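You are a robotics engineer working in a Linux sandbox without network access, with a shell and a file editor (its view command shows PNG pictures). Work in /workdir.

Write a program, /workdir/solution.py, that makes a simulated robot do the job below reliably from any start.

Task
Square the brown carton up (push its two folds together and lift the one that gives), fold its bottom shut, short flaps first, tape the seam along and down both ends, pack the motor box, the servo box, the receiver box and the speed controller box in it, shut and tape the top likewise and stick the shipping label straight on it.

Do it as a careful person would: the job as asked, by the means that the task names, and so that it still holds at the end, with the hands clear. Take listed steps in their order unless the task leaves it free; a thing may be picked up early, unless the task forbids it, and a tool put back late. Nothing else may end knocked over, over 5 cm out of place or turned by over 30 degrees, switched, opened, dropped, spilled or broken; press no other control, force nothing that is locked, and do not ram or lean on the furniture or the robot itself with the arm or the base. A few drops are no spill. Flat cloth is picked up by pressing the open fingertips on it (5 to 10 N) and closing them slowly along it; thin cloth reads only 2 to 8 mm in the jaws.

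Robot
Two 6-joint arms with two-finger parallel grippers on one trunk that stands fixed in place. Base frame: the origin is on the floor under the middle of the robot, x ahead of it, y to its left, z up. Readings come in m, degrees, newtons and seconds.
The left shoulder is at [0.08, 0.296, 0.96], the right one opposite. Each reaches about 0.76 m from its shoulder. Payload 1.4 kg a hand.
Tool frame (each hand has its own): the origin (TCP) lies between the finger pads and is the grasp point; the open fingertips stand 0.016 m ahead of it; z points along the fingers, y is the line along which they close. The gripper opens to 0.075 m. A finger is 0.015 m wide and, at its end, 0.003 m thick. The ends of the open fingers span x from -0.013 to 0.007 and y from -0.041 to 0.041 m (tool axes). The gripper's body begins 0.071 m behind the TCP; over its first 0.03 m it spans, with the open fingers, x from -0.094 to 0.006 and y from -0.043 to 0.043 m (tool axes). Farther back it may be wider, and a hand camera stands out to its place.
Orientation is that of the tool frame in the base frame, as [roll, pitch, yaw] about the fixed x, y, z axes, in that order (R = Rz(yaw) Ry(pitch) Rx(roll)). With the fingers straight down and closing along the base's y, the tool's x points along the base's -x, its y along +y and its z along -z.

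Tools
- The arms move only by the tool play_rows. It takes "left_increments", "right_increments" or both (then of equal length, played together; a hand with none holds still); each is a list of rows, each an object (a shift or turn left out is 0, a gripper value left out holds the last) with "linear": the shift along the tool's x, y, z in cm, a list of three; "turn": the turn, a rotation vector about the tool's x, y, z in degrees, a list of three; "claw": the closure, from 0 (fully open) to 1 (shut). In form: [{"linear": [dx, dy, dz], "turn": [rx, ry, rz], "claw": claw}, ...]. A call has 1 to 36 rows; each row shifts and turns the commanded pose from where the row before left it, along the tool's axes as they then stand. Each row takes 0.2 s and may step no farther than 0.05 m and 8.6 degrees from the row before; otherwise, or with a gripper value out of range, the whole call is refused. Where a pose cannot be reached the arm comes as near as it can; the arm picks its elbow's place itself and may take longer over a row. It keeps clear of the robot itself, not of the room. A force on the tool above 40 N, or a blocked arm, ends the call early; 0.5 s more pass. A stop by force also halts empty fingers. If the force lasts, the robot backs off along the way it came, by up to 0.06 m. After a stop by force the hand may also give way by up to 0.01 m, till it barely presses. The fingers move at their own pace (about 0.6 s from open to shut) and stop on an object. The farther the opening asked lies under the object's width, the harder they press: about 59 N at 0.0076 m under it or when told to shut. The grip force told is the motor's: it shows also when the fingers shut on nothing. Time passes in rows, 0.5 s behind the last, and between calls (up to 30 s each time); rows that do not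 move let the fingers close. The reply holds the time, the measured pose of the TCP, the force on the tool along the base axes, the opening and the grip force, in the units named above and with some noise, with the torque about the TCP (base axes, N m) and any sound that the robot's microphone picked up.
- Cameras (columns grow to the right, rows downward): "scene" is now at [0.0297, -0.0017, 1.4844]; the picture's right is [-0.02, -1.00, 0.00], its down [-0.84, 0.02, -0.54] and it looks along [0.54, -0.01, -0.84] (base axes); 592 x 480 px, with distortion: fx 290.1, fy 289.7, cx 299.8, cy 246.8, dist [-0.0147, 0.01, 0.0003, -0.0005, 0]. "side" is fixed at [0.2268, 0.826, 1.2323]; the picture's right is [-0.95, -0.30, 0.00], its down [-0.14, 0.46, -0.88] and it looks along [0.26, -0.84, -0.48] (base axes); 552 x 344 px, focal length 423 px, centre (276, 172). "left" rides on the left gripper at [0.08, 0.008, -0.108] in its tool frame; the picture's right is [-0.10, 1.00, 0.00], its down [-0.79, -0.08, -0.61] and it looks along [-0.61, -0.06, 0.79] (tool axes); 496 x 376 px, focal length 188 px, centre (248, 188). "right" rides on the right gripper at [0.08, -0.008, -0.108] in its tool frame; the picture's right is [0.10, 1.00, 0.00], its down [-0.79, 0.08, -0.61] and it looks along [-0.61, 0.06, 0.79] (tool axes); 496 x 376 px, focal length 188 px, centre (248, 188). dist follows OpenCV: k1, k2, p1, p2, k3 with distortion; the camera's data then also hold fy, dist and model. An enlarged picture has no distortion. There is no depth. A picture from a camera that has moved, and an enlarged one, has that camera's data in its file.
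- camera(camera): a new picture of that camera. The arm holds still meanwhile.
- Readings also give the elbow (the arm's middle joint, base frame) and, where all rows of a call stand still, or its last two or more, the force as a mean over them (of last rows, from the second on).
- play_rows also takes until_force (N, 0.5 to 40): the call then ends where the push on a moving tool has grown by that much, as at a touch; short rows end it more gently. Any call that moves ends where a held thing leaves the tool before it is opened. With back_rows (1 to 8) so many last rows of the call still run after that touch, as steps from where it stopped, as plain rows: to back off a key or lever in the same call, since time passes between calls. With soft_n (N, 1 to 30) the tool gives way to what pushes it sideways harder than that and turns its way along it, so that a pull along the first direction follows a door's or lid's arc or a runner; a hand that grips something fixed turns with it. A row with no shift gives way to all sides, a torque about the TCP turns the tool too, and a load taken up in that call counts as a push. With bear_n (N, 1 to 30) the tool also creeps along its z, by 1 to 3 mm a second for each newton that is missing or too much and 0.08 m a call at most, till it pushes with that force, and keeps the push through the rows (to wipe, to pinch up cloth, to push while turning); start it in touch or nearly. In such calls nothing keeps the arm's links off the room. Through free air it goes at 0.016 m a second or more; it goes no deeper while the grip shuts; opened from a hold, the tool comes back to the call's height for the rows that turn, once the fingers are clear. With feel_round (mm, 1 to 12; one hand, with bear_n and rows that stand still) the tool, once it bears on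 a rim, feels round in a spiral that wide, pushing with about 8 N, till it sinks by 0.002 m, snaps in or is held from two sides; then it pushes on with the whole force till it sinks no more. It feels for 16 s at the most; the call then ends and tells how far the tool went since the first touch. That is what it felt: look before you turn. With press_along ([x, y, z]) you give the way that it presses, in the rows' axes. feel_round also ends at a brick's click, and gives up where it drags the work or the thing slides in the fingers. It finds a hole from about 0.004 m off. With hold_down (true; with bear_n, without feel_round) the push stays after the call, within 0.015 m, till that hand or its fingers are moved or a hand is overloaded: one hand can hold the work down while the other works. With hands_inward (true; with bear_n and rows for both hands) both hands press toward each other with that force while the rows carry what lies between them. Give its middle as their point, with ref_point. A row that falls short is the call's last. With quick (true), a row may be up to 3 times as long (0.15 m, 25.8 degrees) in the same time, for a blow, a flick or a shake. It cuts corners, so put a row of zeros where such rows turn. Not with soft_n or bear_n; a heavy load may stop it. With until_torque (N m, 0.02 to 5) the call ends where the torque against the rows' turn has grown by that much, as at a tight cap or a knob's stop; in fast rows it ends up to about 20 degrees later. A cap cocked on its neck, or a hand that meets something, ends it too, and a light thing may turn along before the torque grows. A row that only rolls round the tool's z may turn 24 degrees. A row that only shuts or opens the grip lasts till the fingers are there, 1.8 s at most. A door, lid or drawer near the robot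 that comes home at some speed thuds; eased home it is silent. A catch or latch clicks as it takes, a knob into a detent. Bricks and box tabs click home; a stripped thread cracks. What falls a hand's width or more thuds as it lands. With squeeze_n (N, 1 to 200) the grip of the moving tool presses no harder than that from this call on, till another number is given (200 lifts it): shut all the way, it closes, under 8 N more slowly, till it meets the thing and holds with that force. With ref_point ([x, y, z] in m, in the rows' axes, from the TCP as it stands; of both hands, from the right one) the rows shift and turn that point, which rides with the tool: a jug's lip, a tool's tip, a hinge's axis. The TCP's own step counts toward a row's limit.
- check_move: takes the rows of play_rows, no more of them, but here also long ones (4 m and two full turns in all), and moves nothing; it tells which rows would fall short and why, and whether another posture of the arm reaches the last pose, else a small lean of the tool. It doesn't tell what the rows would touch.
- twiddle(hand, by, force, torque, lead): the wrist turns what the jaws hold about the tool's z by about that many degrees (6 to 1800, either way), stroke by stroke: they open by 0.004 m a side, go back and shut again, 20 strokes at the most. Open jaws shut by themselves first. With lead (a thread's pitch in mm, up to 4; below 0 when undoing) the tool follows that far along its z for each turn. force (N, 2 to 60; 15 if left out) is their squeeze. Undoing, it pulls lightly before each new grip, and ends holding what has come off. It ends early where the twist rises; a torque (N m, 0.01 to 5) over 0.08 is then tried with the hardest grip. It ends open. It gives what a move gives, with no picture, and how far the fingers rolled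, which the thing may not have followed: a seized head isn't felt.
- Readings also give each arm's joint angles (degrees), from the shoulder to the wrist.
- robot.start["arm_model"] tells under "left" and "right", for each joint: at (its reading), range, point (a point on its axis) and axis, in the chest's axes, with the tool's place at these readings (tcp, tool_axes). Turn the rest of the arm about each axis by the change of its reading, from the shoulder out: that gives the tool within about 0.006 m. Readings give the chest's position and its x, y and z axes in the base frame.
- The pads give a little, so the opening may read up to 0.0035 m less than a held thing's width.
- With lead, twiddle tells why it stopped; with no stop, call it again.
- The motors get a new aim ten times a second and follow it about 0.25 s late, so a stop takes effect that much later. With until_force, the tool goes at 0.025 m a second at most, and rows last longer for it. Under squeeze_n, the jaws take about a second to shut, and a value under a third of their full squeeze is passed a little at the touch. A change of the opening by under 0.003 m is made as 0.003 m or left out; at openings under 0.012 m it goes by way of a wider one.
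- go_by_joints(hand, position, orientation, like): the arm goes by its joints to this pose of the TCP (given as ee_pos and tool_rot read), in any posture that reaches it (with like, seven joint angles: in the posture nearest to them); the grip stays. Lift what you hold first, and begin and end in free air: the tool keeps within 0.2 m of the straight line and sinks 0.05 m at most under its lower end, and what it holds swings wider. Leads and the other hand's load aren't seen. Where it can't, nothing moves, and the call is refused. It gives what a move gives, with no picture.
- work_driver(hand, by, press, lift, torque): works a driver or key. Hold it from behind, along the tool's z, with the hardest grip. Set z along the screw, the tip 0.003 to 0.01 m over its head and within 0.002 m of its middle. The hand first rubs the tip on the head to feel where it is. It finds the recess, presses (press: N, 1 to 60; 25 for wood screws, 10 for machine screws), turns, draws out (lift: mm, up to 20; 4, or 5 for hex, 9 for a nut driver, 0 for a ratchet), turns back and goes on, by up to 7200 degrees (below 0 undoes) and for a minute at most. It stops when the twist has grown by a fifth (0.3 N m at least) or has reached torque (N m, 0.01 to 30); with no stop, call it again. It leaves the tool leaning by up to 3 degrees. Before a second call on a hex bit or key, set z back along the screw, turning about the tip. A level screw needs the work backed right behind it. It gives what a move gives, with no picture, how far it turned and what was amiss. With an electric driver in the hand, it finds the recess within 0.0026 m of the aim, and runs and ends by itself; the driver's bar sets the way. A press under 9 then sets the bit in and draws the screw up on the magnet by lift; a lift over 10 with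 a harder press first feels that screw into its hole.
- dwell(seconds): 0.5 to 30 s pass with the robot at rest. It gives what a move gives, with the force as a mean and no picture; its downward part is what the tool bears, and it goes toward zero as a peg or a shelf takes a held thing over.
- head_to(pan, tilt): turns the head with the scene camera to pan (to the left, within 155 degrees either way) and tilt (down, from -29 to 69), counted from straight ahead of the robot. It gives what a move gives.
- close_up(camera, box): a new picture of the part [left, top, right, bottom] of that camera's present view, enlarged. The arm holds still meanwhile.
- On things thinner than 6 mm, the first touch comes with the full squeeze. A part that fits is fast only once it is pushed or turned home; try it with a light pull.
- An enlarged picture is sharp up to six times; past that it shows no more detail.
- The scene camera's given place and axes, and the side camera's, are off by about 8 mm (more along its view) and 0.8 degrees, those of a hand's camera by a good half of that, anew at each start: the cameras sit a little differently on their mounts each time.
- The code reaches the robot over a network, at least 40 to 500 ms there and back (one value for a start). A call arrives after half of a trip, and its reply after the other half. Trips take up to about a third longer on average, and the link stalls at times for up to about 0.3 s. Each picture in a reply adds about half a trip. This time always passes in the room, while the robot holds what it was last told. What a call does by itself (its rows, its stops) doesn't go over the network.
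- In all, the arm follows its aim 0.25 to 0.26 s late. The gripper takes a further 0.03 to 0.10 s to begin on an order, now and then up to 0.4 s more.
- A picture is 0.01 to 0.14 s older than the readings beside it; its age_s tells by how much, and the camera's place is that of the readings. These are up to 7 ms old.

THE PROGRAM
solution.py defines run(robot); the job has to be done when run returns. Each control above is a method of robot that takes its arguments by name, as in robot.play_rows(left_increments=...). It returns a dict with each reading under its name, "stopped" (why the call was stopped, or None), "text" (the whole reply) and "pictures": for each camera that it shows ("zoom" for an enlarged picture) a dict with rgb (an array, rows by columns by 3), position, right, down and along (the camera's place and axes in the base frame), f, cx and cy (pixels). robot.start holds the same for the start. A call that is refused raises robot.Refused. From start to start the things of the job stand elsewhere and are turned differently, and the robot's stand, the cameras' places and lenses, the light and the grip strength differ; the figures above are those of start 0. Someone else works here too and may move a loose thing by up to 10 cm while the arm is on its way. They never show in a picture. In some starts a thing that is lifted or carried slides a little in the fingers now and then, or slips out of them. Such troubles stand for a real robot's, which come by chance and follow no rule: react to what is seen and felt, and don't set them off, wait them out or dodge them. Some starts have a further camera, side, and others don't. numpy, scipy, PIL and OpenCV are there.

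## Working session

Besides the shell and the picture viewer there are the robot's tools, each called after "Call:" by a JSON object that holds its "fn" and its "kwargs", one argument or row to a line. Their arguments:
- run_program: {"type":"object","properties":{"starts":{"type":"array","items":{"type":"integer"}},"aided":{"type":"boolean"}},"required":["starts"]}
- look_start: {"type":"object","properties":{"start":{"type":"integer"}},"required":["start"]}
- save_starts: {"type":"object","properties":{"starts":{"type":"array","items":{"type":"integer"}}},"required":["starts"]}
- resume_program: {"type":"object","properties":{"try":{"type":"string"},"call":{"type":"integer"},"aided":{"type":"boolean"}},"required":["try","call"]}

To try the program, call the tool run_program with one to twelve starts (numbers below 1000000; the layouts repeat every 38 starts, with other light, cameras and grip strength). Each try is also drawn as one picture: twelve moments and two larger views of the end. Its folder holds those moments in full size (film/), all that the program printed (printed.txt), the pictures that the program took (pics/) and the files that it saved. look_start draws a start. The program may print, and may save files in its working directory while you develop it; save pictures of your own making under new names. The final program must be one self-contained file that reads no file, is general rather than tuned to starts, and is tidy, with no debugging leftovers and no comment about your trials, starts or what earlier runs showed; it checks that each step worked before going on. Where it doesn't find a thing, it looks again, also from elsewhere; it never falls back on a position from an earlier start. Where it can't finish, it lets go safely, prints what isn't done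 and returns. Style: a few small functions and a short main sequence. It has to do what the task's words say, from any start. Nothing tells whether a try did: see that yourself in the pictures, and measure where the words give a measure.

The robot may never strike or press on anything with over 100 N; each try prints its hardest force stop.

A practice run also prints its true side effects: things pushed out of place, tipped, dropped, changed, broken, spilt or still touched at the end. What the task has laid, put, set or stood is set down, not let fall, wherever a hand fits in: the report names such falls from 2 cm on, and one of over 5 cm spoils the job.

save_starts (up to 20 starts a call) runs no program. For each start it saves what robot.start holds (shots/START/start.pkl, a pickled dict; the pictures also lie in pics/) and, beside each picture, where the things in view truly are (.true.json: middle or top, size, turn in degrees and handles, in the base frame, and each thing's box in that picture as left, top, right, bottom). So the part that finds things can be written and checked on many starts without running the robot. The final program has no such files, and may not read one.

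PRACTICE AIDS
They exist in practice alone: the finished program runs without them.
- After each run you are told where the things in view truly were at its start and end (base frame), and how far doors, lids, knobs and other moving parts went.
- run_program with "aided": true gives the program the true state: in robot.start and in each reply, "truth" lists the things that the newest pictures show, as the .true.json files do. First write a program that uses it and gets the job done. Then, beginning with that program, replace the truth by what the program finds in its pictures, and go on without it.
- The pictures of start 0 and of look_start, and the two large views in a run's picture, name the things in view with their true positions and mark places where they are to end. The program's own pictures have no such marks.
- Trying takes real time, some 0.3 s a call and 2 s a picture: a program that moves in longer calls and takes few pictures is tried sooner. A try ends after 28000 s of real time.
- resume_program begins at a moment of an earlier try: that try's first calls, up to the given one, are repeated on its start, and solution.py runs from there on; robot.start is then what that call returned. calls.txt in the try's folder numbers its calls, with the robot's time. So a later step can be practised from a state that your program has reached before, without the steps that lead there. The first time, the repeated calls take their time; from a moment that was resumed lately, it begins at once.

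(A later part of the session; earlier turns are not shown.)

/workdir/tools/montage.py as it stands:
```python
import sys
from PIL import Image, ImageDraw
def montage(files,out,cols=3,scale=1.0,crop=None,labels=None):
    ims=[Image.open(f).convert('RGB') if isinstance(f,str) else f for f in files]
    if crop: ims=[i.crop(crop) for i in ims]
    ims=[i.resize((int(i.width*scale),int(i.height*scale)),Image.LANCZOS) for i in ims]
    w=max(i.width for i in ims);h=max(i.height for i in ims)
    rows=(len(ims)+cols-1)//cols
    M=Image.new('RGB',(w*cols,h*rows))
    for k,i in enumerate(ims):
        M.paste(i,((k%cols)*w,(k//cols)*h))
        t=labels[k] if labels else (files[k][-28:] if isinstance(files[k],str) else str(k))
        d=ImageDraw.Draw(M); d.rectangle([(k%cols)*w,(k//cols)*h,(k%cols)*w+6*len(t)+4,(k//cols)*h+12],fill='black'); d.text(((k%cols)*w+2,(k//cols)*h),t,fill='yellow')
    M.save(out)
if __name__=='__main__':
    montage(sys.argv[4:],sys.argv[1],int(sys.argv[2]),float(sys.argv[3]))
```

View /workdir/v/a.png

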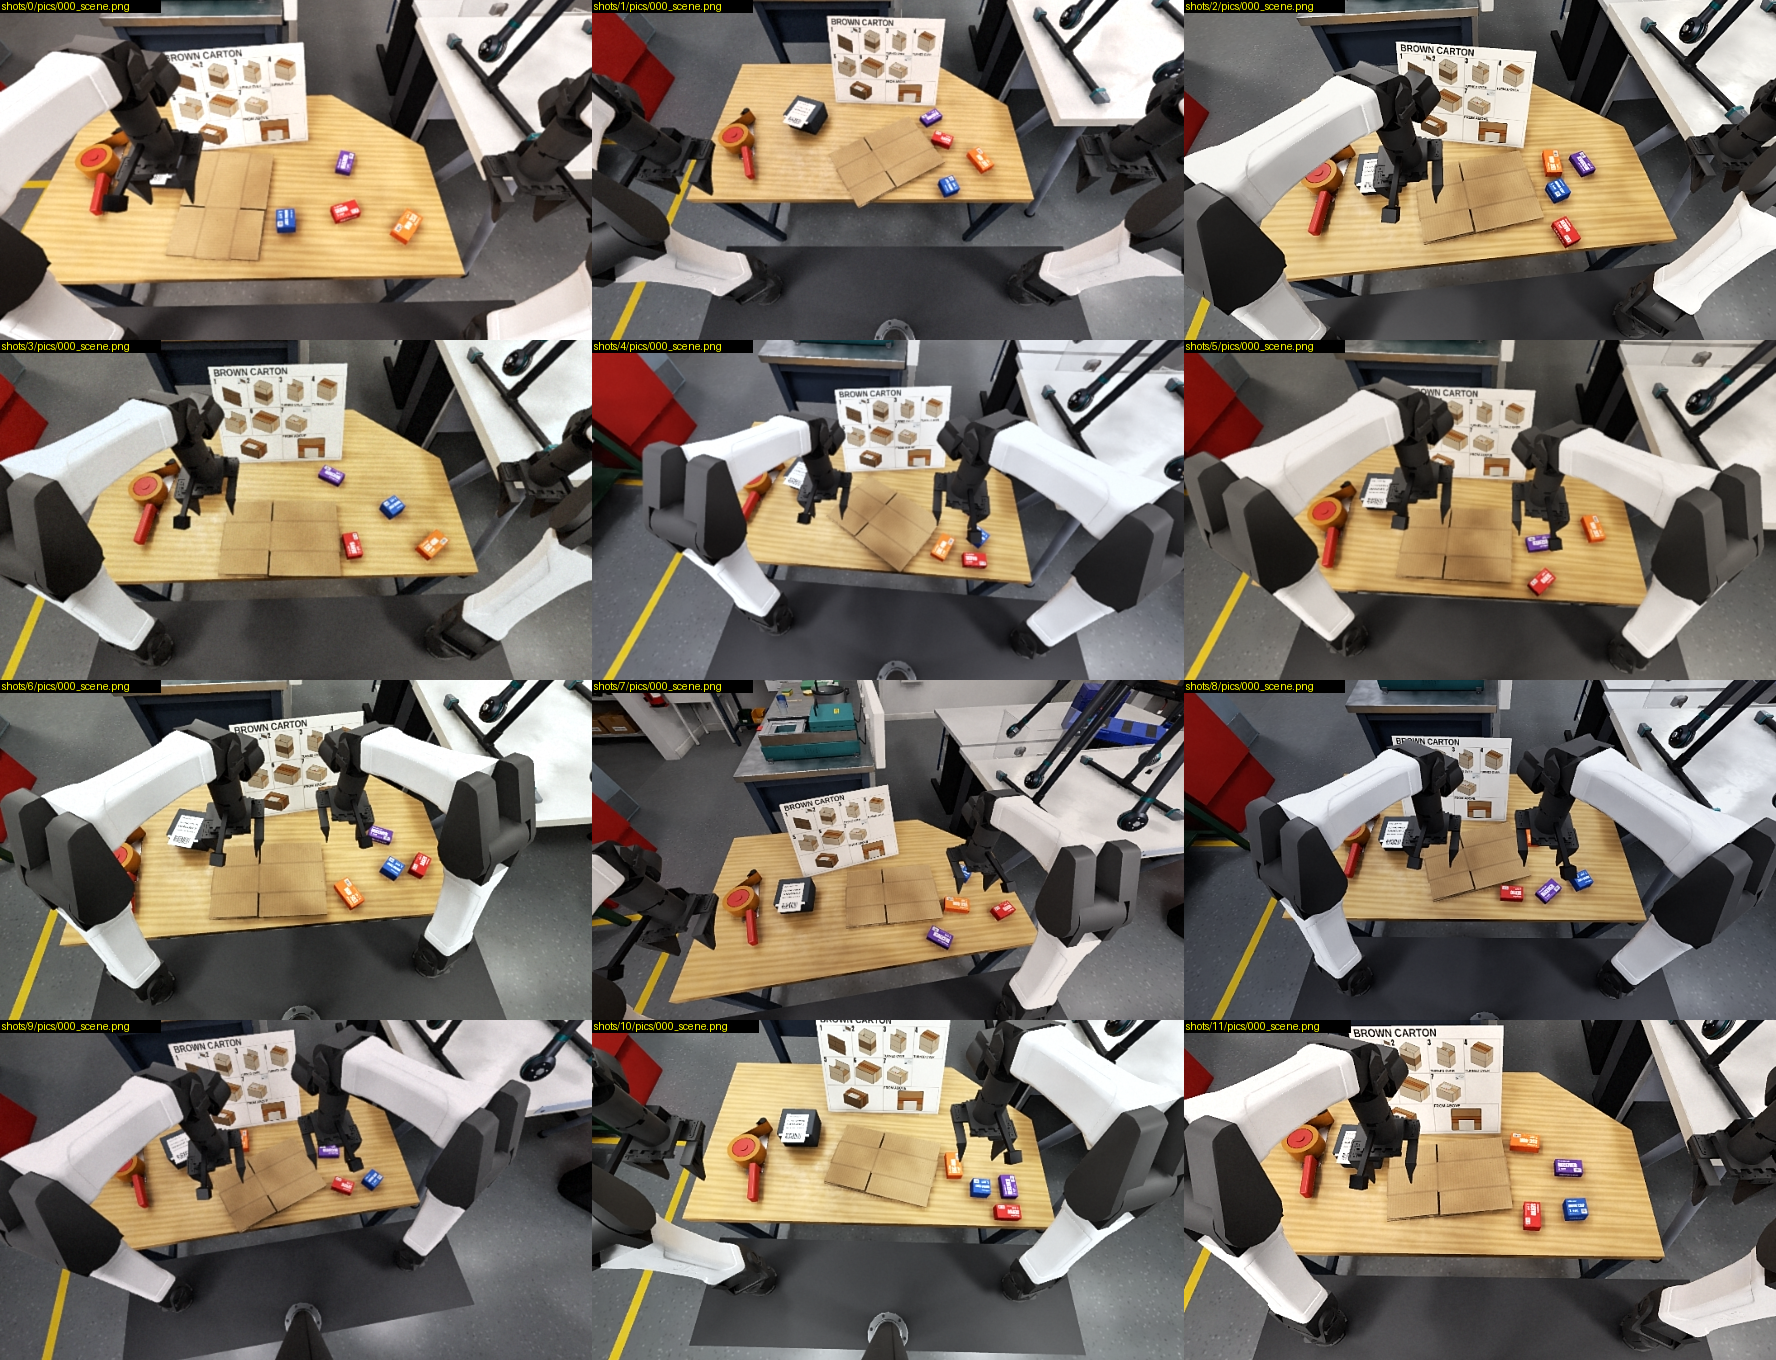

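View /workdir/v/b.png

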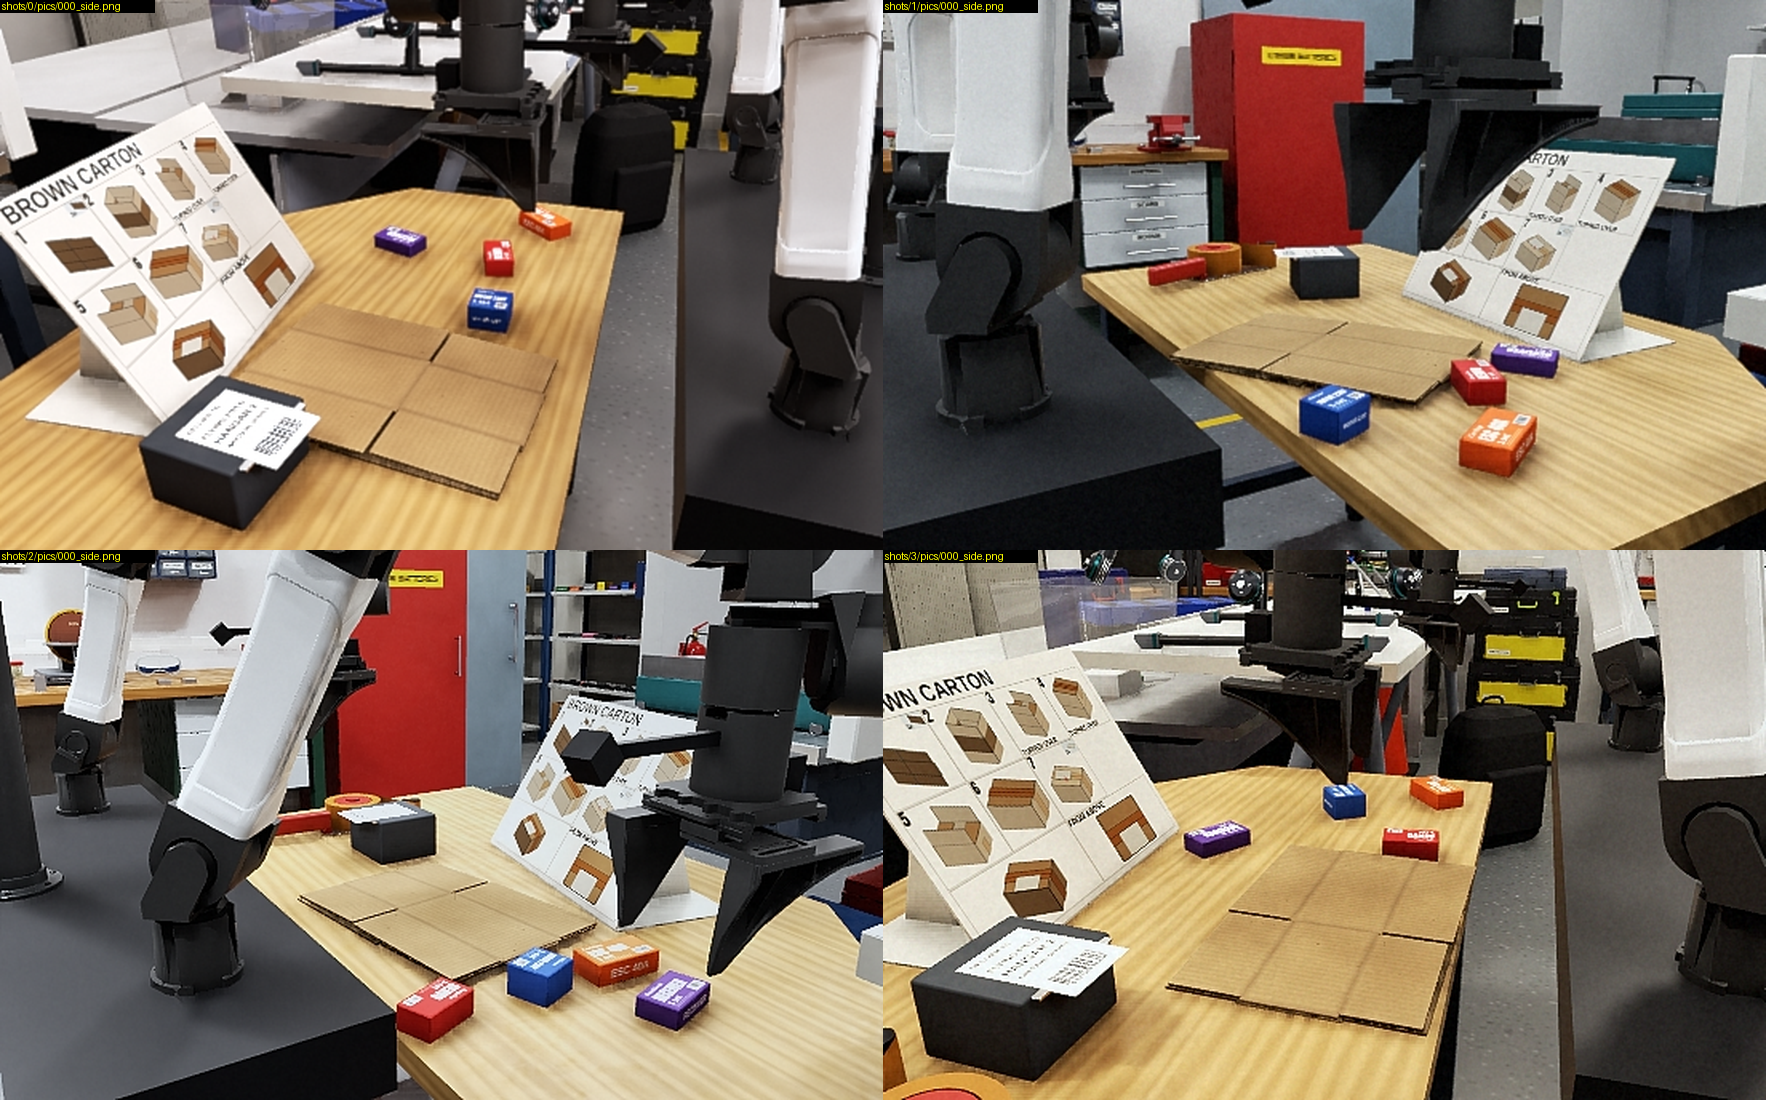

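```bash
cd /workdir; cat > tools/truth.py <<'E'
import json
def truth(i):
    T={}
    for c in ['scene','left','right','side']:
        try:
            for t in json.load(open(f'/workdir/shots/{i}/pics/000_{c}.true.json'))['things']: T[t['name']]=t
        except FileNotFoundError: pass
    return T
E
python3 - <<'E'
import sys; sys.path.insert(0,'tools')
from truth import truth
import pickle
names={}
for i in range(38):
    T=truth(i)
    for n,t in T.items(): names.setdefault(n,t)
    def f(n):
        t=T.get(n); 
        if not t: return '-'.ljust(16)
        c=t.get('centre') or t.get('top')
        return f"{c[0]:.2f},{c[1]:.2f}/{t['yaw']:.0f}".ljust(16)
    s=pickle.load(open(f'shots/{i}/start.pkl','rb'))
    print(str(i).ljust(2),*[f(n) for n in ['brown carton inside','motor box','servo box','receiver box','speed controller box','shipping label','label feeder','red tape gun']],T['motor box']['foot_top_z'][0] if 'motor box' in T else '',s['chest position'],T['brown carton inside']['size'], 'side' in s['pictures'])
for n,t in names.items(): print(t)
E
```

```text
0  0.41,0.17/-4     0.41,0.03/-177   0.43,-0.14/-73   0.61,-0.15/-17   0.39,-0.30/140   0.56,0.40/-95    -                -                0.72 [-0.0, 0.0002, 0.96] [0.198, 0.138] True
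1  0.44,0.07/-60    0.39,-0.19/21    0.59,-0.18/65    0.71,-0.15/125   0.50,-0.31/29    0.67,0.35/-110   -                0.56,0.57/22     0.72 [-0.0, -0.0001, 0.96] [0.198, 0.138] True
2  0.41,0.05/-83    0.43,-0.27/-161  0.30,-0.26/-160  0.53,-0.38/16    0.54,-0.28/-4    0.51,0.27/-90    0.54,0.27/-90    -                0.72 [0.0, -0.0, 0.96] [0.198, 0.138] True
3  0.34,0.13/-92    0.47,-0.31/123   0.34,-0.16/8     0.61,-0.12/57    0.34,-0.41/-52   0.58,0.31/-93    -                -                0.72 [0.0001, 0.0, 0.96] [0.198, 0.138] True
4  0.46,0.17/-124   0.40,-0.26/49    0.31,-0.24/-89   0.54,-0.25/135   0.35,-0.14/-28   0.58,0.41/-105   -                -                0.72 [0.0, -0.0, 0.96] [0.198, 0.138] True
5  0.33,0.18/-90    0.51,-0.21/-2    0.25,-0.16/134   0.38,-0.16/101   0.45,-0.34/11    0.51,0.38/-90    0.54,0.38/-90    -                0.72 [-0.0001, 0.0001, 0.9599] [0.198, 0.138] True
6  0.32,0.14/-93    0.36,-0.33/47    0.36,-0.43/142   0.49,-0.33/-115  0.29,-0.18/27    0.52,0.32/-106   -                -                0.72 [-0.0, -0.0, 0.9601] [0.198, 0.138] True
7  0.48,-0.01/-93   0.56,-0.40/45    0.38,-0.48/108   0.32,-0.23/52    0.43,-0.32/73    0.52,0.27/-93    0.55,0.27/-93    0.53,0.46/16     0.72 [-0.0001, -0.0001, 0.9599] [0.198, 0.138] True
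8  0.42,0.10/-74    0.39,-0.33/112   0.34,-0.09/87    0.35,-0.22/-48   0.59,-0.18/1     0.54,0.32/-90    0.57,0.32/-90    -                0.72 [-0.0003, 0.0001, 0.96] [0.198, 0.138] True
9  0.36,0.10/-69    0.36,-0.33/-53   0.36,-0.22/59    0.51,-0.20/80    0.62,0.13/-2     0.58,0.34/-70    -                -                0.72 [-0.0, 0.0001, 0.9601] [0.198, 0.138] True
10 0.45,0.11/-104   0.38,-0.29/86    0.29,-0.37/89    0.39,-0.39/0     0.47,-0.21/2     0.56,0.33/-90    0.59,0.33/-90    0.46,0.48/10     0.72 [0.0, -0.0001, 0.9598] [0.198, 0.138] True
11 0.44,0.18/-83    0.38,-0.25/-87   0.36,-0.13/178   0.52,-0.25/-92   0.62,-0.12/84    0.55,0.38/-92    -                -                0.72 [-0.0001, -0.0, 0.96] [0.198, 0.138] True
12 0.43,0.28/-90    0.34,-0.17/-65   0.51,-0.24/115   0.43,-0.21/-96   0.51,-0.09/131   0.61,0.48/-90    -                -                0.72 [-0.0, -0.0, 0.9599] [0.198, 0.138] True
13 0.40,0.13/-88    0.61,-0.34/100   0.32,-0.32/-142  0.47,-0.33/-60   0.46,-0.21/32    0.56,0.31/-94    -                0.51,0.50/13     0.72 [-0.0, 0.0001, 0.9601] [0.198, 0.138] True
14 0.44,0.17/-85    0.45,-0.31/126   0.35,-0.30/-77   0.51,-0.15/32    0.40,-0.15/-84   0.54,0.41/-91    0.57,0.41/-91    0.48,0.60/23     0.72 [-0.0, 0.0, 0.96] [0.198, 0.138] True
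15 0.33,0.13/-94    0.57,-0.27/-101  0.45,-0.37/75    0.43,-0.22/34    0.54,-0.13/-75   0.56,0.38/-91    -                -                0.72 [0.0, -0.0001, 0.9601] [0.198, 0.138] True
16 0.38,0.28/-90    0.38,-0.25/86    0.37,-0.13/-169  0.48,-0.24/-78   0.60,0.08/78     0.56,0.48/-90    -                -                0.72 [0.0001, 0.0001, 0.96] [0.198, 0.138] True
17 0.43,0.00/-80    0.58,-0.34/-8    0.40,-0.35/-104  0.50,-0.35/93    0.40,-0.46/-178  0.59,0.27/-89    0.61,0.27/-89    0.52,0.46/-8     0.72 [0.0001, 0.0, 0.96] [0.198, 0.138] True
18 0.43,0.08/-120   0.26,-0.35/161   0.40,-0.33/38    0.56,-0.20/162   0.29,-0.23/-137  0.51,0.31/-104   0.53,0.31/-104   -                0.72 [0.0001, -0.0001, 0.9601] [0.198, 0.138] True
19 0.43,0.14/-90    0.50,-0.39/152   0.64,-0.16/-66   0.58,-0.30/-25   0.41,-0.40/88    0.61,0.33/-90    -                -                0.72 [0.0, 0.0001, 0.96] [0.198, 0.138] True
20 0.37,0.15/-104   0.35,-0.34/156   0.32,-0.19/-159  0.58,-0.32/-143  0.45,-0.20/-46   0.55,0.31/-94    -                -                0.72 [-0.0, -0.0001, 0.9601] [0.198, 0.138] True
21 0.38,0.22/-75    0.45,-0.16/-4    0.34,-0.07/-68   0.49,-0.29/-90   0.56,-0.07/139   0.45,0.42/-86    0.48,0.42/-86    -                0.72 [0.0001, -0.0, 0.9601] [0.198, 0.138] True
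22 0.46,0.16/-98    0.41,-0.38/68    0.55,-0.31/40    0.39,-0.28/-147  0.40,-0.17/-170  0.64,0.32/-92    -                0.57,0.48/8      0.72 [0.0001, -0.0001, 0.96] [0.198, 0.138] True
23 0.39,0.26/-95    0.30,-0.15/-174  0.39,-0.11/114   0.55,-0.12/129   0.34,-0.25/-7    0.58,0.42/-99    -                -                0.72 [-0.0, 0.0001, 0.9599] [0.198, 0.138] True
24 0.45,0.24/-90    0.61,-0.06/174   0.38,-0.09/115   0.41,-0.27/-114  0.49,-0.10/121   0.55,0.42/-92    0.58,0.42/-92    -                0.72 [0.0, -0.0001, 0.96] [0.198, 0.138] True
25 0.36,0.25/-91    0.31,-0.20/-13   0.39,-0.10/4     0.47,-0.19/-53   0.62,0.02/23     0.53,0.41/-88    -                -                0.72 [0.0, 0.0002, 0.9601] [0.198, 0.138] True
26 0.43,0.14/-90    0.35,-0.33/-39   0.39,-0.21/-2    0.56,-0.33/55    0.57,-0.20/-109  0.61,0.33/-90    -                0.51,0.48/10     0.72 [-0.0002, 0.0, 0.9601] [0.198, 0.138] True
27 0.47,0.22/-105   0.42,-0.20/-159  0.56,-0.31/39    0.44,-0.10/-82   0.61,-0.12/-89   0.57,0.40/-91    -                -                0.72 [-0.0001, -0.0001, 0.96] [0.198, 0.138] True
28 0.45,0.17/-126   0.34,-0.36/95    0.34,-0.27/-131  0.60,-0.10/-131  0.31,-0.12/24    0.56,0.33/-90    0.59,0.33/-90    -                0.72 [-0.0001, 0.0002, 0.9601] [0.198, 0.138] True
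29 0.43,0.23/-90    0.48,-0.21/-13   0.42,-0.10/-47   0.58,-0.14/-150  0.66,0.16/-105   0.61,0.43/-90    -                -                0.72 [0.0001, -0.0002, 0.96] [0.198, 0.138] True
30 0.46,0.17/-107   0.53,-0.25/-13   0.39,-0.25/-148  0.54,-0.38/127   0.49,-0.16/-15   0.60,0.37/-102   -                -                0.72 [0.0001, -0.0, 0.9599] [0.198, 0.138] True
31 0.49,0.27/-72    0.63,0.00/-37    0.46,-0.04/-88   0.58,-0.34/99    0.53,-0.15/148   0.68,0.37/-84    -                -                0.72 [-0.0002, -0.0002, 0.96] [0.198, 0.138] True
32 0.48,0.14/-90    0.41,-0.31/15    0.67,-0.29/-96   0.53,-0.33/-133  0.72,0.00/6      0.66,0.33/-90    -                0.56,0.48/10     0.72 [0.0001, 0.0001, 0.96] [0.198, 0.138] True
33 0.48,0.23/-90    0.39,-0.21/-178  0.56,-0.12/-70   0.41,-0.28/15    0.64,-0.23/-103  0.66,0.43/-90    -                -                0.72 [-0.0, -0.0001, 0.96] [0.198, 0.138] True
34 0.32,0.24/-71    0.45,-0.29/127   0.33,-0.09/-74   0.43,-0.08/102   0.57,-0.07/109   0.52,0.43/-91    -                -                0.72 [-0.0, -0.0, 0.96] [0.198, 0.138] True
35 0.43,0.23/-90    0.34,-0.22/102   0.64,-0.07/142   0.54,-0.20/-90   0.52,-0.11/2     0.61,0.43/-90    -                -                0.72 [0.0001, -0.0001, 0.9601] [0.198, 0.138] True
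36 0.38,0.12/-74    0.39,-0.37/77    0.64,-0.22/-166  0.54,-0.35/113   0.44,-0.21/119   0.63,0.32/-87    -                -                0.72 [0.0001, 0.0, 0.9599] [0.198, 0.138] True
37 0.30,0.07/-56    0.55,-0.36/53    0.28,-0.17/17    0.38,-0.29/-99   0.49,-0.20/33    0.53,0.31/-101   -                -                0.72 [-0.0, 0.0001, 0.96] [0.198, 0.138] True
{'name': 'brown carton', 'centre': [0.41, 0.22, 0.722], 'size': [0.21, 0.101, 0.004], 'yaw': -4.0, 'tilt': 0, 'foot_top_z': [0.72, 0.723], 'box': [245, 249, 341, 283]}
{'name': 'motor box', 'centre': [0.406, 0.032, 0.739], 'size': [0.056, 0.052, 0.038], 'yaw': -177.0, 'tilt': 0, 'foot_top_z': [0.72, 0.758], 'box': [292, 180, 321, 209]}
{'name': 'brown carton inside', 'top': [0.407, 0.175, 0.798], 'size': [0.198, 0.138], 'yaw': -4.0}
{'name': 'servo box', 'centre': [0.434, -0.137, 0.735], 'size': [0.075, 0.045, 0.03], 'yaw': -73.0, 'tilt': 0, 'foot_top_z': [0.72, 0.75], 'box': [302, 150, 322, 173]}
{'name': 'receiver box', 'centre': [0.612, -0.155, 0.732], 'size': [0.08, 0.048, 0.024], 'yaw': -17.0, 'tilt': 0, 'foot_top_z': [0.72, 0.744], 'box': [234, 141, 267, 162]}
{'name': 'speed controller box', 'centre': [0.387, -0.302, 0.734], 'size': [0.09, 0.05, 0.028], 'yaw': 140.0, 'tilt': 0, 'foot_top_z': [0.72, 0.748], 'box': [324, 129, 358, 151]}
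{'name': 'shipping label', 'centre': [0.557, 0.403, 0.795], 'size': [0.076, 0.114, 0.0], 'yaw': -95.0, 'tilt': 0, 'foot_top_z': [0.794, 0.796], 'box': [110, 244, 200, 293]}
{'name': 'brown carton left wall', 'centre': [0.38, 0.222, 0.728], 'moves': 'turns', 'axis': [-0.08, -1.0, 0.0], 'pivot': [0.455, 0.216, 0.729], 'now': 2.0, 'shut_open': [90.0, 0.0], 'box': [249, 227, 341, 280]}
{'name': 'brown carton left top flap', 'centre': [0.387, 0.307, 0.728], 'handles': [[0.389, 0.337, 0.728]], 'moves': 'turns', 'axis': [-1.0, 0.08, -0.03], 'pivot': [0.384, 0.269, 0.728], 'now': 0.0, 'shut_open': [90.0, 0.0], 'box': [231, 256, 325, 310]}
{'name': 'brown carton left bottom flap', 'centre': [0.374, 0.137, 0.728], 'handles': [[0.395, 0.106, 0.729]], 'moves': 'turns', 'axis': [1.0, -0.08, 0.03], 'pivot': [0.377, 0.176, 0.728], 'now': 0.0, 'shut_open': [90.0, 0.0], 'box': [270, 208, 348, 246]}
{'name': 'hexacopter third motor', 'centre': [0.462, -0.669, 1.048], 'moves': 'turns', 'axis': [-0.84, 0.47, 0.28], 'pivot': [0.468, -0.673, 1.045], 'now': -0.0, 'shut_open': [0.0, 360.0], 'box': [336, 0, 350, 18]}
{'name': 'brown carton front top flap', 'centre': [0.417, 0.308, 0.722], 'handles': [[0.419, 0.338, 0.722]], 'moves': 'turns', 'axis': [1.0, -0.08, 0.0], 'pivot': [0.414, 0.27, 0.722], 'now': 0.0, 'shut_open': [90.0, 0.0], 'box': [199, 259, 324, 314]}
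{'name': 'brown carton front bottom flap', 'centre': [0.404, 0.131, 0.722], 'handles': [[0.367, 0.104, 0.722]], 'moves': 'turns', 'axis': [-1.0, 0.08, 0.0], 'pivot': [0.406, 0.169, 0.722], 'now': 0.0, 'shut_open': [90.0, 0.0], 'box': [269, 210, 349, 245]}
{'name': 'brown carton back wall', 'centre': [0.56, 0.208, 0.731], 'moves': 'turns', 'axis': [-0.08, -1.0, 0.0], 'pivot': [0.664, 0.2, 0.729], 'now': 178.0, 'shut_open': [90.0, 0.0], 'box': [152, 205, 269, 258]}
{'name': 'brown carton back top flap', 'centre': [0.567, 0.297, 0.731], 'handles': [[0.569, 0.327, 0.731]], 'moves': 'turns', 'axis': [-1.0, 0.08, 0.0], 'pivot': [0.564, 0.259, 0.731], 'now': 0.0, 'shut_open': [90.0, 0.0], 'box': [148, 232, 246, 284]}
{'name': 'brown carton back bottom flap', 'centre': [0.553, 0.12, 0.731], 'handles': [[0.585, 0.088, 0.731]], 'moves': 'turns', 'axis': [1.0, -0.08, 0.0], 'pivot': [0.556, 0.158, 0.731], 'now': 0.0, 'shut_open': [90.0, 0.0], 'box': [182, 189, 281, 226]}
{'name': 'red tape gun', 'centre': [0.561, 0.572, 0.749], 'size': [0.307, 0.125, 0.058], 'yaw': 22.0, 'tilt': 0, 'foot_top_z': [0.72, 0.778], 'handles': [[0.481, 0.521, 0.749]], 'box': [165, 151, 246, 179]}
{'name': 'label feeder', 'centre': [0.54, 0.271, 0.757], 'size': [0.12, 0.118, 0.075], 'yaw': -90.0, 'tilt': 0, 'foot_top_z': [0.72, 0.795], 'box': [217, 157, 273, 197]}
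{'name': 'brown carton right bottom flap', 'centre': [0.388, -0.134, 0.724], 'handles': [[0.355, -0.114, 0.724]], 'moves': 'turns', 'axis': [-0.12, 0.99, -0.03], 'pivot': [0.425, -0.129, 0.724], 'now': -0.0, 'shut_open': [90.0, 0.0], 'box': [238, 246, 314, 271]}
{'name': 'brown carton right wall', 'centre': [0.472, -0.124, 0.724], 'moves': 'turns', 'axis': [-0.99, -0.12, 0.0], 'pivot': [0.463, -0.049, 0.723], 'now': 2.0, 'shut_open': [90.0, 0.0]}
{'name': 'brown carton right top flap', 'centre': [0.441, -0.043, 0.724], 'handles': [[0.471, -0.044, 0.724]], 'moves': 'turns', 'axis': [-0.04, -1.0, 0.03], 'pivot': [0.403, -0.041, 0.724], 'now': -0.0, 'shut_open': [90.0, 0.0], 'box': [293, 198, 324, 205]}
{'name': 'near folding arm', 'centre': [0.516, -0.692, 1.194], 'handles': [[0.502, -0.687, 1.147]], 'moves': 'turns', 'axis': [0.48, 0.88, -0.04], 'pivot': [0.566, -0.712, 1.382], 'now': -0.0, 'shut_open': [0.0, 74.0], 'box': [92, 0, 114, 33]}
```

```bash
cd /workdir; cat > solution.py <<'E'
import numpy as np, json
from PIL import Image
def run(robot):
    s=robot.start
    print([m for m in dir(robot) if not m.startswith('_')])
    print(json.dumps(s.get('truth')))
    for name,box in [('card',[225,65,365,175]),('gun',[110,150,190,250]),('feeder',[180,140,250,205]),('carton',[225,165,365,275])]:
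        r=robot.close_up(camera='scene',box=box)
        z=r['pictures']['zoom']; print(name,z['rgb'].shape,{k:v for k,v in z.items() if k!='rgb'}, r['clock'] if 'clock' in r else r.keys())
        print(r['text'])
    for name,box in [('gun',[150,135,260,195]),('feeder',[245,140,315,195]),('card',[320,85,505,235]),('cart',[170,185,385,265])]:
        r=robot.close_up(camera='side',box=box)
    r=robot.play_rows(left_increments=[{'linear':[0,0,0]}]*2)
    print(r['text']); print(r.keys()); print(list(r['pictures']))
    print(json.dumps(r.get('truth')))
    r=robot.check_move(left_increments=[{'linear':[-30,0,10]}])
    print(r['text']); print(r.keys())
    r=robot.check_move(left_increments=[{'linear':[-70,0,10]}])
    print(r['text']); print(r.keys())
    r=robot.dwell(seconds=0.5)
    print(r['text']); print(r.keys())
    r=robot.head_to(pan=0,tilt=55)
    print(r['text']); print(r.keys())
E
```

```text
(no output)
```

Call:
{"fn": "run_program", "kwargs": {
  "starts": [1],
  "aided": true
}}

```text
start 1: the program ran to its end; ended at 9 s after 13 calls; force stops 0; side effects: none; picture: runs/003_start1/film.png
truly, at the start (base frame, m): brown carton middle [0.482, 0.095, 0.722], turned -60.0 degrees; motor box middle [0.394, -0.186, 0.739], turned 21.0 degrees; brown carton inside top [0.443, 0.072, 0.798], turned -60.0 degrees; servo box middle [0.595, -0.183, 0.735], turned 65.0 degrees; receiver box middle [0.707, -0.149, 0.732], turned 125.0 degrees; speed controller box middle [0.504, -0.313, 0.734], turned 29.0 degrees; shipping label middle [0.672, 0.355, 0.795], turned -110.0 degrees; hexacopter third motor middle [0.562, -0.719, 1.048], turned to -0.0 degrees (shut 0.0, open 360.0); red tape gun middle [0.561, 0.572, 0.749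], turned 22.0 degrees
truly, at the end (base frame, m): brown carton middle [0.482, 0.095, 0.722], turned -60.0 degrees; motor box middle [0.394, -0.186, 0.739], turned 21.0 degrees; brown carton inside top [0.443, 0.072, 0.798], turned -60.0 degrees; servo box middle [0.595, -0.183, 0.735], turned 65.0 degrees; receiver box middle [0.707, -0.149, 0.732], turned 125.0 degrees; speed controller box middle [0.504, -0.313, 0.734], turned 29.0 degrees; shipping label middle [0.672, 0.355, 0.795], turned -110.0 degrees; hexacopter third motor middle [0.562, -0.719, 1.048], turned to -0.0 degrees (shut 0.0, open 360.0); red tape gun middle [0.561, 0.572, 0.749], turned 22.0 degrees
truly, parts that move: hexacopter third motor turns from 0 (shut) to 360 (open) degrees: -0 at the start, -0 to -0 on the way, -0 at the end
reaches the last pose from here)
dict_keys(['stopped', 'text', 'left hand would fall short', 'truth', 'pictures'])
clock: 7.7
left_ee_pos: [0.2606, 0.4625, 0.9888]
left_tool_rot: [179.4, -0.1, -179.8]
left_contact_force: [0.6, 0.3, -0.9]
left_mean force: [0.09, 0.25, -0.02]
left_torque: [0.01, 0.01, 0.03]
left_finger_gap: 0.075
left_gripper_force: 0.0
left_joint angles: [-33.3, 4.4, 0.0, 98.0, 77.3, 90.5, -33.1]
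left_elbow: [0.0939, 0.322, 1.223]
right_ee_pos: [0.262, -0.464, 0.9933]
right_tool_rot: [-179.4, -0.1, 179.9]
right_contact_force: [-0.2, 0.1, 0.5]
right_mean force: [-0.17, -0.41, 0.11]
right_torque: [0.02, 0.04, -0.02]
right_finger_gap: 0.075
right_gripper_force: 0.1
right_joint angles: [-33.4, 4.9, 0.0, 96.5, 78.3, 90.5, -33.3]
right_elbow: [0.095, -0.3229, 1.223]
chest position: [-0.0, -0.0001, 0.96]
chest axes: [[1.0, 0.0, 0.0], [0.0, 1.0, 0.0], [0.0, 0.0, 1.0]]
head pan, tilt: [0.2, 63.5]
dict_keys(['stopped', 'text', 'clock', 'left_ee_pos', 'left_tool_rot', 'left_contact_force', 'left_mean force', 'left_torque', 'left_finger_gap', 'left_gripper_force', 'left_joint angles', 'left_elbow', 'right_ee_pos', 'right_tool_rot', 'right_contact_force', 'right_mean force', 'right_torque', 'right_finger_gap', 'right_gripper_force', 'right_joint angles', 'right_elbow', 'chest position', 'chest axes', 'head pan, tilt', 'truth', 'pictures'])
clock: 9.2
left_ee_pos: [0.2606, 0.4625, 0.9888]
left_tool_rot: [179.4, -0.1, -179.8]
left_contact_force: [0.6, 0.4, -0.2]
left_torque: [0.01, 0.02, 0.0]
left_finger_gap: 0.075
left_gripper_force: 0.0
left_joint angles: [-33.3, 4.4, 0.0, 98.0, 77.3, 90.5, -33.1]
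left_elbow: [0.0939, 0.322, 1.223]
right_ee_pos: [0.262, -0.464, 0.9933]
right_tool_rot: [-179.4, -0.1, 179.9]
right_contact_force: [-1.4, -0.3, 0.1]
right_torque: [0.04, -0.01, 0.03]
right_finger_gap: 0.075
right_gripper_force: 0.1
right_joint angles: [-33.4, 4.9, 0.0, 96.5, 78.3, 90.5, -33.3]
right_elbow: [0.095, -0.3229, 1.223]
chest position: [-0.0, -0.0001, 0.96]
chest axes: [[1.0, 0.0, 0.0], [0.0, 1.0, 0.0], [0.0, 0.0, 1.0]]
head pan, tilt: [0.0, 55.0]
dict_keys(['stopped', 'text', 'clock', 'left_ee_pos', 'left_tool_rot', 'left_contact_force', 'left_torque', 'left_finger_gap', 'left_gripper_force', 'left_joint angles', 'left_elbow', 'right_ee_pos', 'right_tool_rot', 'right_contact_force', 'right_torque', 'right_finger_gap', 'right_gripper_force', 'right_joint angles', 'right_elbow', 'chest position', 'chest axes', 'head pan, tilt', 'truth', 'pictures'])
```

```bash
cd /workdir; ls -R runs/003_start1; cat runs/003_start1/calls.txt; cut -c1-600 runs/003_start1/printed.txt | grep -v '^left_\|^right_\|^chest\|^head'
```

```text
runs/003_start1:
calls.txt
film
film.png
pics
printed.txt
solution.py

runs/003_start1/film:
00_0s.png
01_0s.png
02_0s.png
03_6s.png
04_6s.png
05_6s.png
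06_6s.png
07_6s.png
08_6s.png
09_9s.png
10_9s.png
11_9s.png

runs/003_start1/pics:
000_left.json
000_left.png
000_right.json
000_right.png
000_scene.json
000_scene.png
000_side.json
000_side.png
001_zoom.json
001_zoom.png
002_zoom.json
002_zoom.png
003_zoom.json
003_zoom.png
004_zoom.json
004_zoom.png
005_zoom.json
005_zoom.png
006_zoom.json
006_zoom.png
007_zoom.json
007_zoom.png
008_zoom.json
008_zoom.png
1 0.2 s close_up
2 0.8 s close_up
3 1.3 s close_up
4 1.8 s close_up
5 2.4 s close_up
6 3.2 s close_up
7 3.7 s close_up
8 4.2 s close_up
9 5.7 s play_rows
10 6.0 s check_move
11 6.4 s check_move
12 7.7 s dwell
13 9.2 s head_to
['Refused', 'start']
[{"name": "brown carton", "centre": [0.482, 0.095, 0.722], "size": [0.21, 0.101, 0.004], "yaw": -60.0, "tilt": 0, "foot_top_z": [0.72, 0.723]}, {"name": "motor box", "centre": [0.394, -0.186, 0.739], "size": [0.056, 0.052, 0.038], "yaw": 21.0, "tilt": 0, "foot_top_z": [0.72, 0.758]}, {"name": "brown carton inside", "top": [0.443, 0.072, 0.798], "size": [0.198, 0.138], "yaw": -60.0}, {"name": "servo box", "centre": [0.595, -0.183, 0.735], "size": [0.075, 0.045, 0.03], "yaw": 65.0, "tilt": 0, "foot_top_z": [0.72, 0.75]}, {"name": "receiver box", "centre": [0.707, -0.149, 0.732], "size": [0.08, 0
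card (483, 592, 3) {'position': array([2.1200e-02, 2.0000e-04, 1.4762e+00]), 'right': array([ 0.003, -1.   ,  0.   ]), 'down': array([-0.8949, -0.0027, -0.4463]), 'along': array([ 0.4463,  0.0013, -0.8949]), 'f': 1018.5, 'cx': 315.8, 'cy': 777.7, 'age_s': 0.022} dict_keys(['stopped', 'text', '4.21 times; it has an f, cx and cy of its own', 'truth', 'pictures'])
4.21 times; it has an f, cx and cy of its own
gun (483, 592, 3) {'position': array([2.1200e-02, 2.0000e-04, 1.4762e+00]), 'right': array([ 0.0029, -1.    ,  0.    ]), 'down': array([-0.8949, -0.0026, -0.4463]), 'along': array([ 0.4463,  0.0013, -0.8949]), 'f': 1161.0, 'cx': 1016.4, 'cy': 467.0, 'age_s': 0.037} dict_keys(['stopped', 'text', '4.79 times; it has an f, cx and cy of its own', 'truth', 'pictures'])
4.79 times; it has an f, cx and cy of its own
feeder (483, 592, 3) {'position': array([2.1200e-02, 2.0000e-04, 1.4762e+00]), 'right': array([ 0.0029, -1.    ,  0.    ]), 'down': array([-0.8949, -0.0026, -0.4463]), 'along': array([ 0.4463,  0.0013, -0.8949]), 'f': 1784.8, 'cx': 922.6, 'cy': 791.4, 'age_s': 0.022} dict_keys(['stopped', 'text', '7.37 times; it has an f, cx and cy of its own', 'truth', 'pictures'])
7.37 times; it has an f, cx and cy of its own
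carton (483, 592, 3) {'position': array([2.1200e-02, 2.0000e-04, 1.4762e+00]), 'right': array([ 0.0029, -1.    ,  0.    ]), 'down': array([-0.8949, -0.0026, -0.4463]), 'along': array([ 0.4463,  0.0013, -0.8949]), 'f': 1021.6, 'cx': 316.0, 'cy': 354.8, 'age_s': 0.017} dict_keys(['stopped', 'text', '4.22 times; it has an f, cx and cy of its own', 'truth', 'pictures'])
4.22 times; it has an f, cx and cy of its own
clock: 5.7
left joints allow a turn about the tool's z of: [80.0, -160.0]
dict_keys(['stopped', 'text', 'clock', 'left_ee_pos', 'left_tool_rot', 'left_contact_force', 'left_mean force', 'left_torque', 'left_finger_gap', 'left_gripper_force', 'left_joint angles', 'left_elbow', 'right_ee_pos', 'right_tool_rot', 'right_contact_force', 'right_mean force', 'right_torque', 'right_finger_gap', 'right_gripper_force', 'right_joint angles', 'right_elbow', "left joints allow a turn about the tool's z of", 'chest position', 'chest axes', 'head pan, tilt', 'truth', 'pictures'])
[]
[{"name": "brown carton", "centre": [0.482, 0.095, 0.722], "size": [0.21, 0.101, 0.004], "yaw": -60.0, "tilt": 0, "foot_top_z": [0.72, 0.723]}, {"name": "motor box", "centre": [0.394, -0.186, 0.739], "size": [0.056, 0.052, 0.038], "yaw": 21.0, "tilt": 0, "foot_top_z": [0.72, 0.758]}, {"name": "brown carton inside", "top": [0.443, 0.072, 0.798], "size": [0.198, 0.138], "yaw": -60.0}, {"name": "servo box", "centre": [0.595, -0.183, 0.735], "size": [0.075, 0.045, 0.03], "yaw": 65.0, "tilt": 0, "foot_top_z": [0.72, 0.75]}, {"name": "receiver box", "centre": [0.707, -0.149, 0.732], "size": [0.08, 0
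left hand would fall short: row 1 (row 1: joint 4 at its end (1 is at the shoulder); short by 0.086 m and 0.0 degrees; no clear posture reaches the last pose from here; it does with the tool turned by [0.0, -15.0, 0.0] degrees about the base axes)
dict_keys(['stopped', 'text', 'left hand would fall short', 'truth', 'pictures'])
left hand would fall short: row 1 (row 1: joint 4 at its end (1 is at the shoulder); short by 0.529 m and 0.0 degrees; no clear posture reaches the last pose from here)
dict_keys(['stopped', 'text', 'left hand would fall short', 'truth', 'pictures'])
clock: 7.7
dict_keys(['stopped', 'text', 'clock', 'left_ee_pos', 'left_tool_rot', 'left_contact_force', 'left_mean force', 'left_torque', 'left_finger_gap', 'left_gripper_force', 'left_joint angles', 'left_elbow', 'right_ee_pos', 'right_tool_rot', 'right_contact_force', 'right_mean force', 'right_torque', 'right_finger_gap', 'right_gripper_force', 'right_joint angles', 'right_elbow', 'chest position', 'chest axes', 'head pan, tilt', 'truth', 'pictures'])
clock: 9.2
dict_keys(['stopped', 'text', 'clock', 'left_ee_pos', 'left_tool_rot', 'left_contact_force', 'left_torque', 'left_finger_gap', 'left_gripper_force', 'left_joint angles', 'left_elbow', 'right_ee_pos', 'right_tool_rot', 'right_contact_force', 'right_torque', 'right_finger_gap', 'right_gripper_force', 'right_joint angles', 'right_elbow', 'chest position', 'chest axes', 'head pan, tilt', 'truth', 'pictures'])
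```

```bash
cd /workdir; python3 tools/montage.py v/a.png 3 1.0 runs/003_start1/pics/00[1-8]_zoom.png
```

```text
(no output)
```

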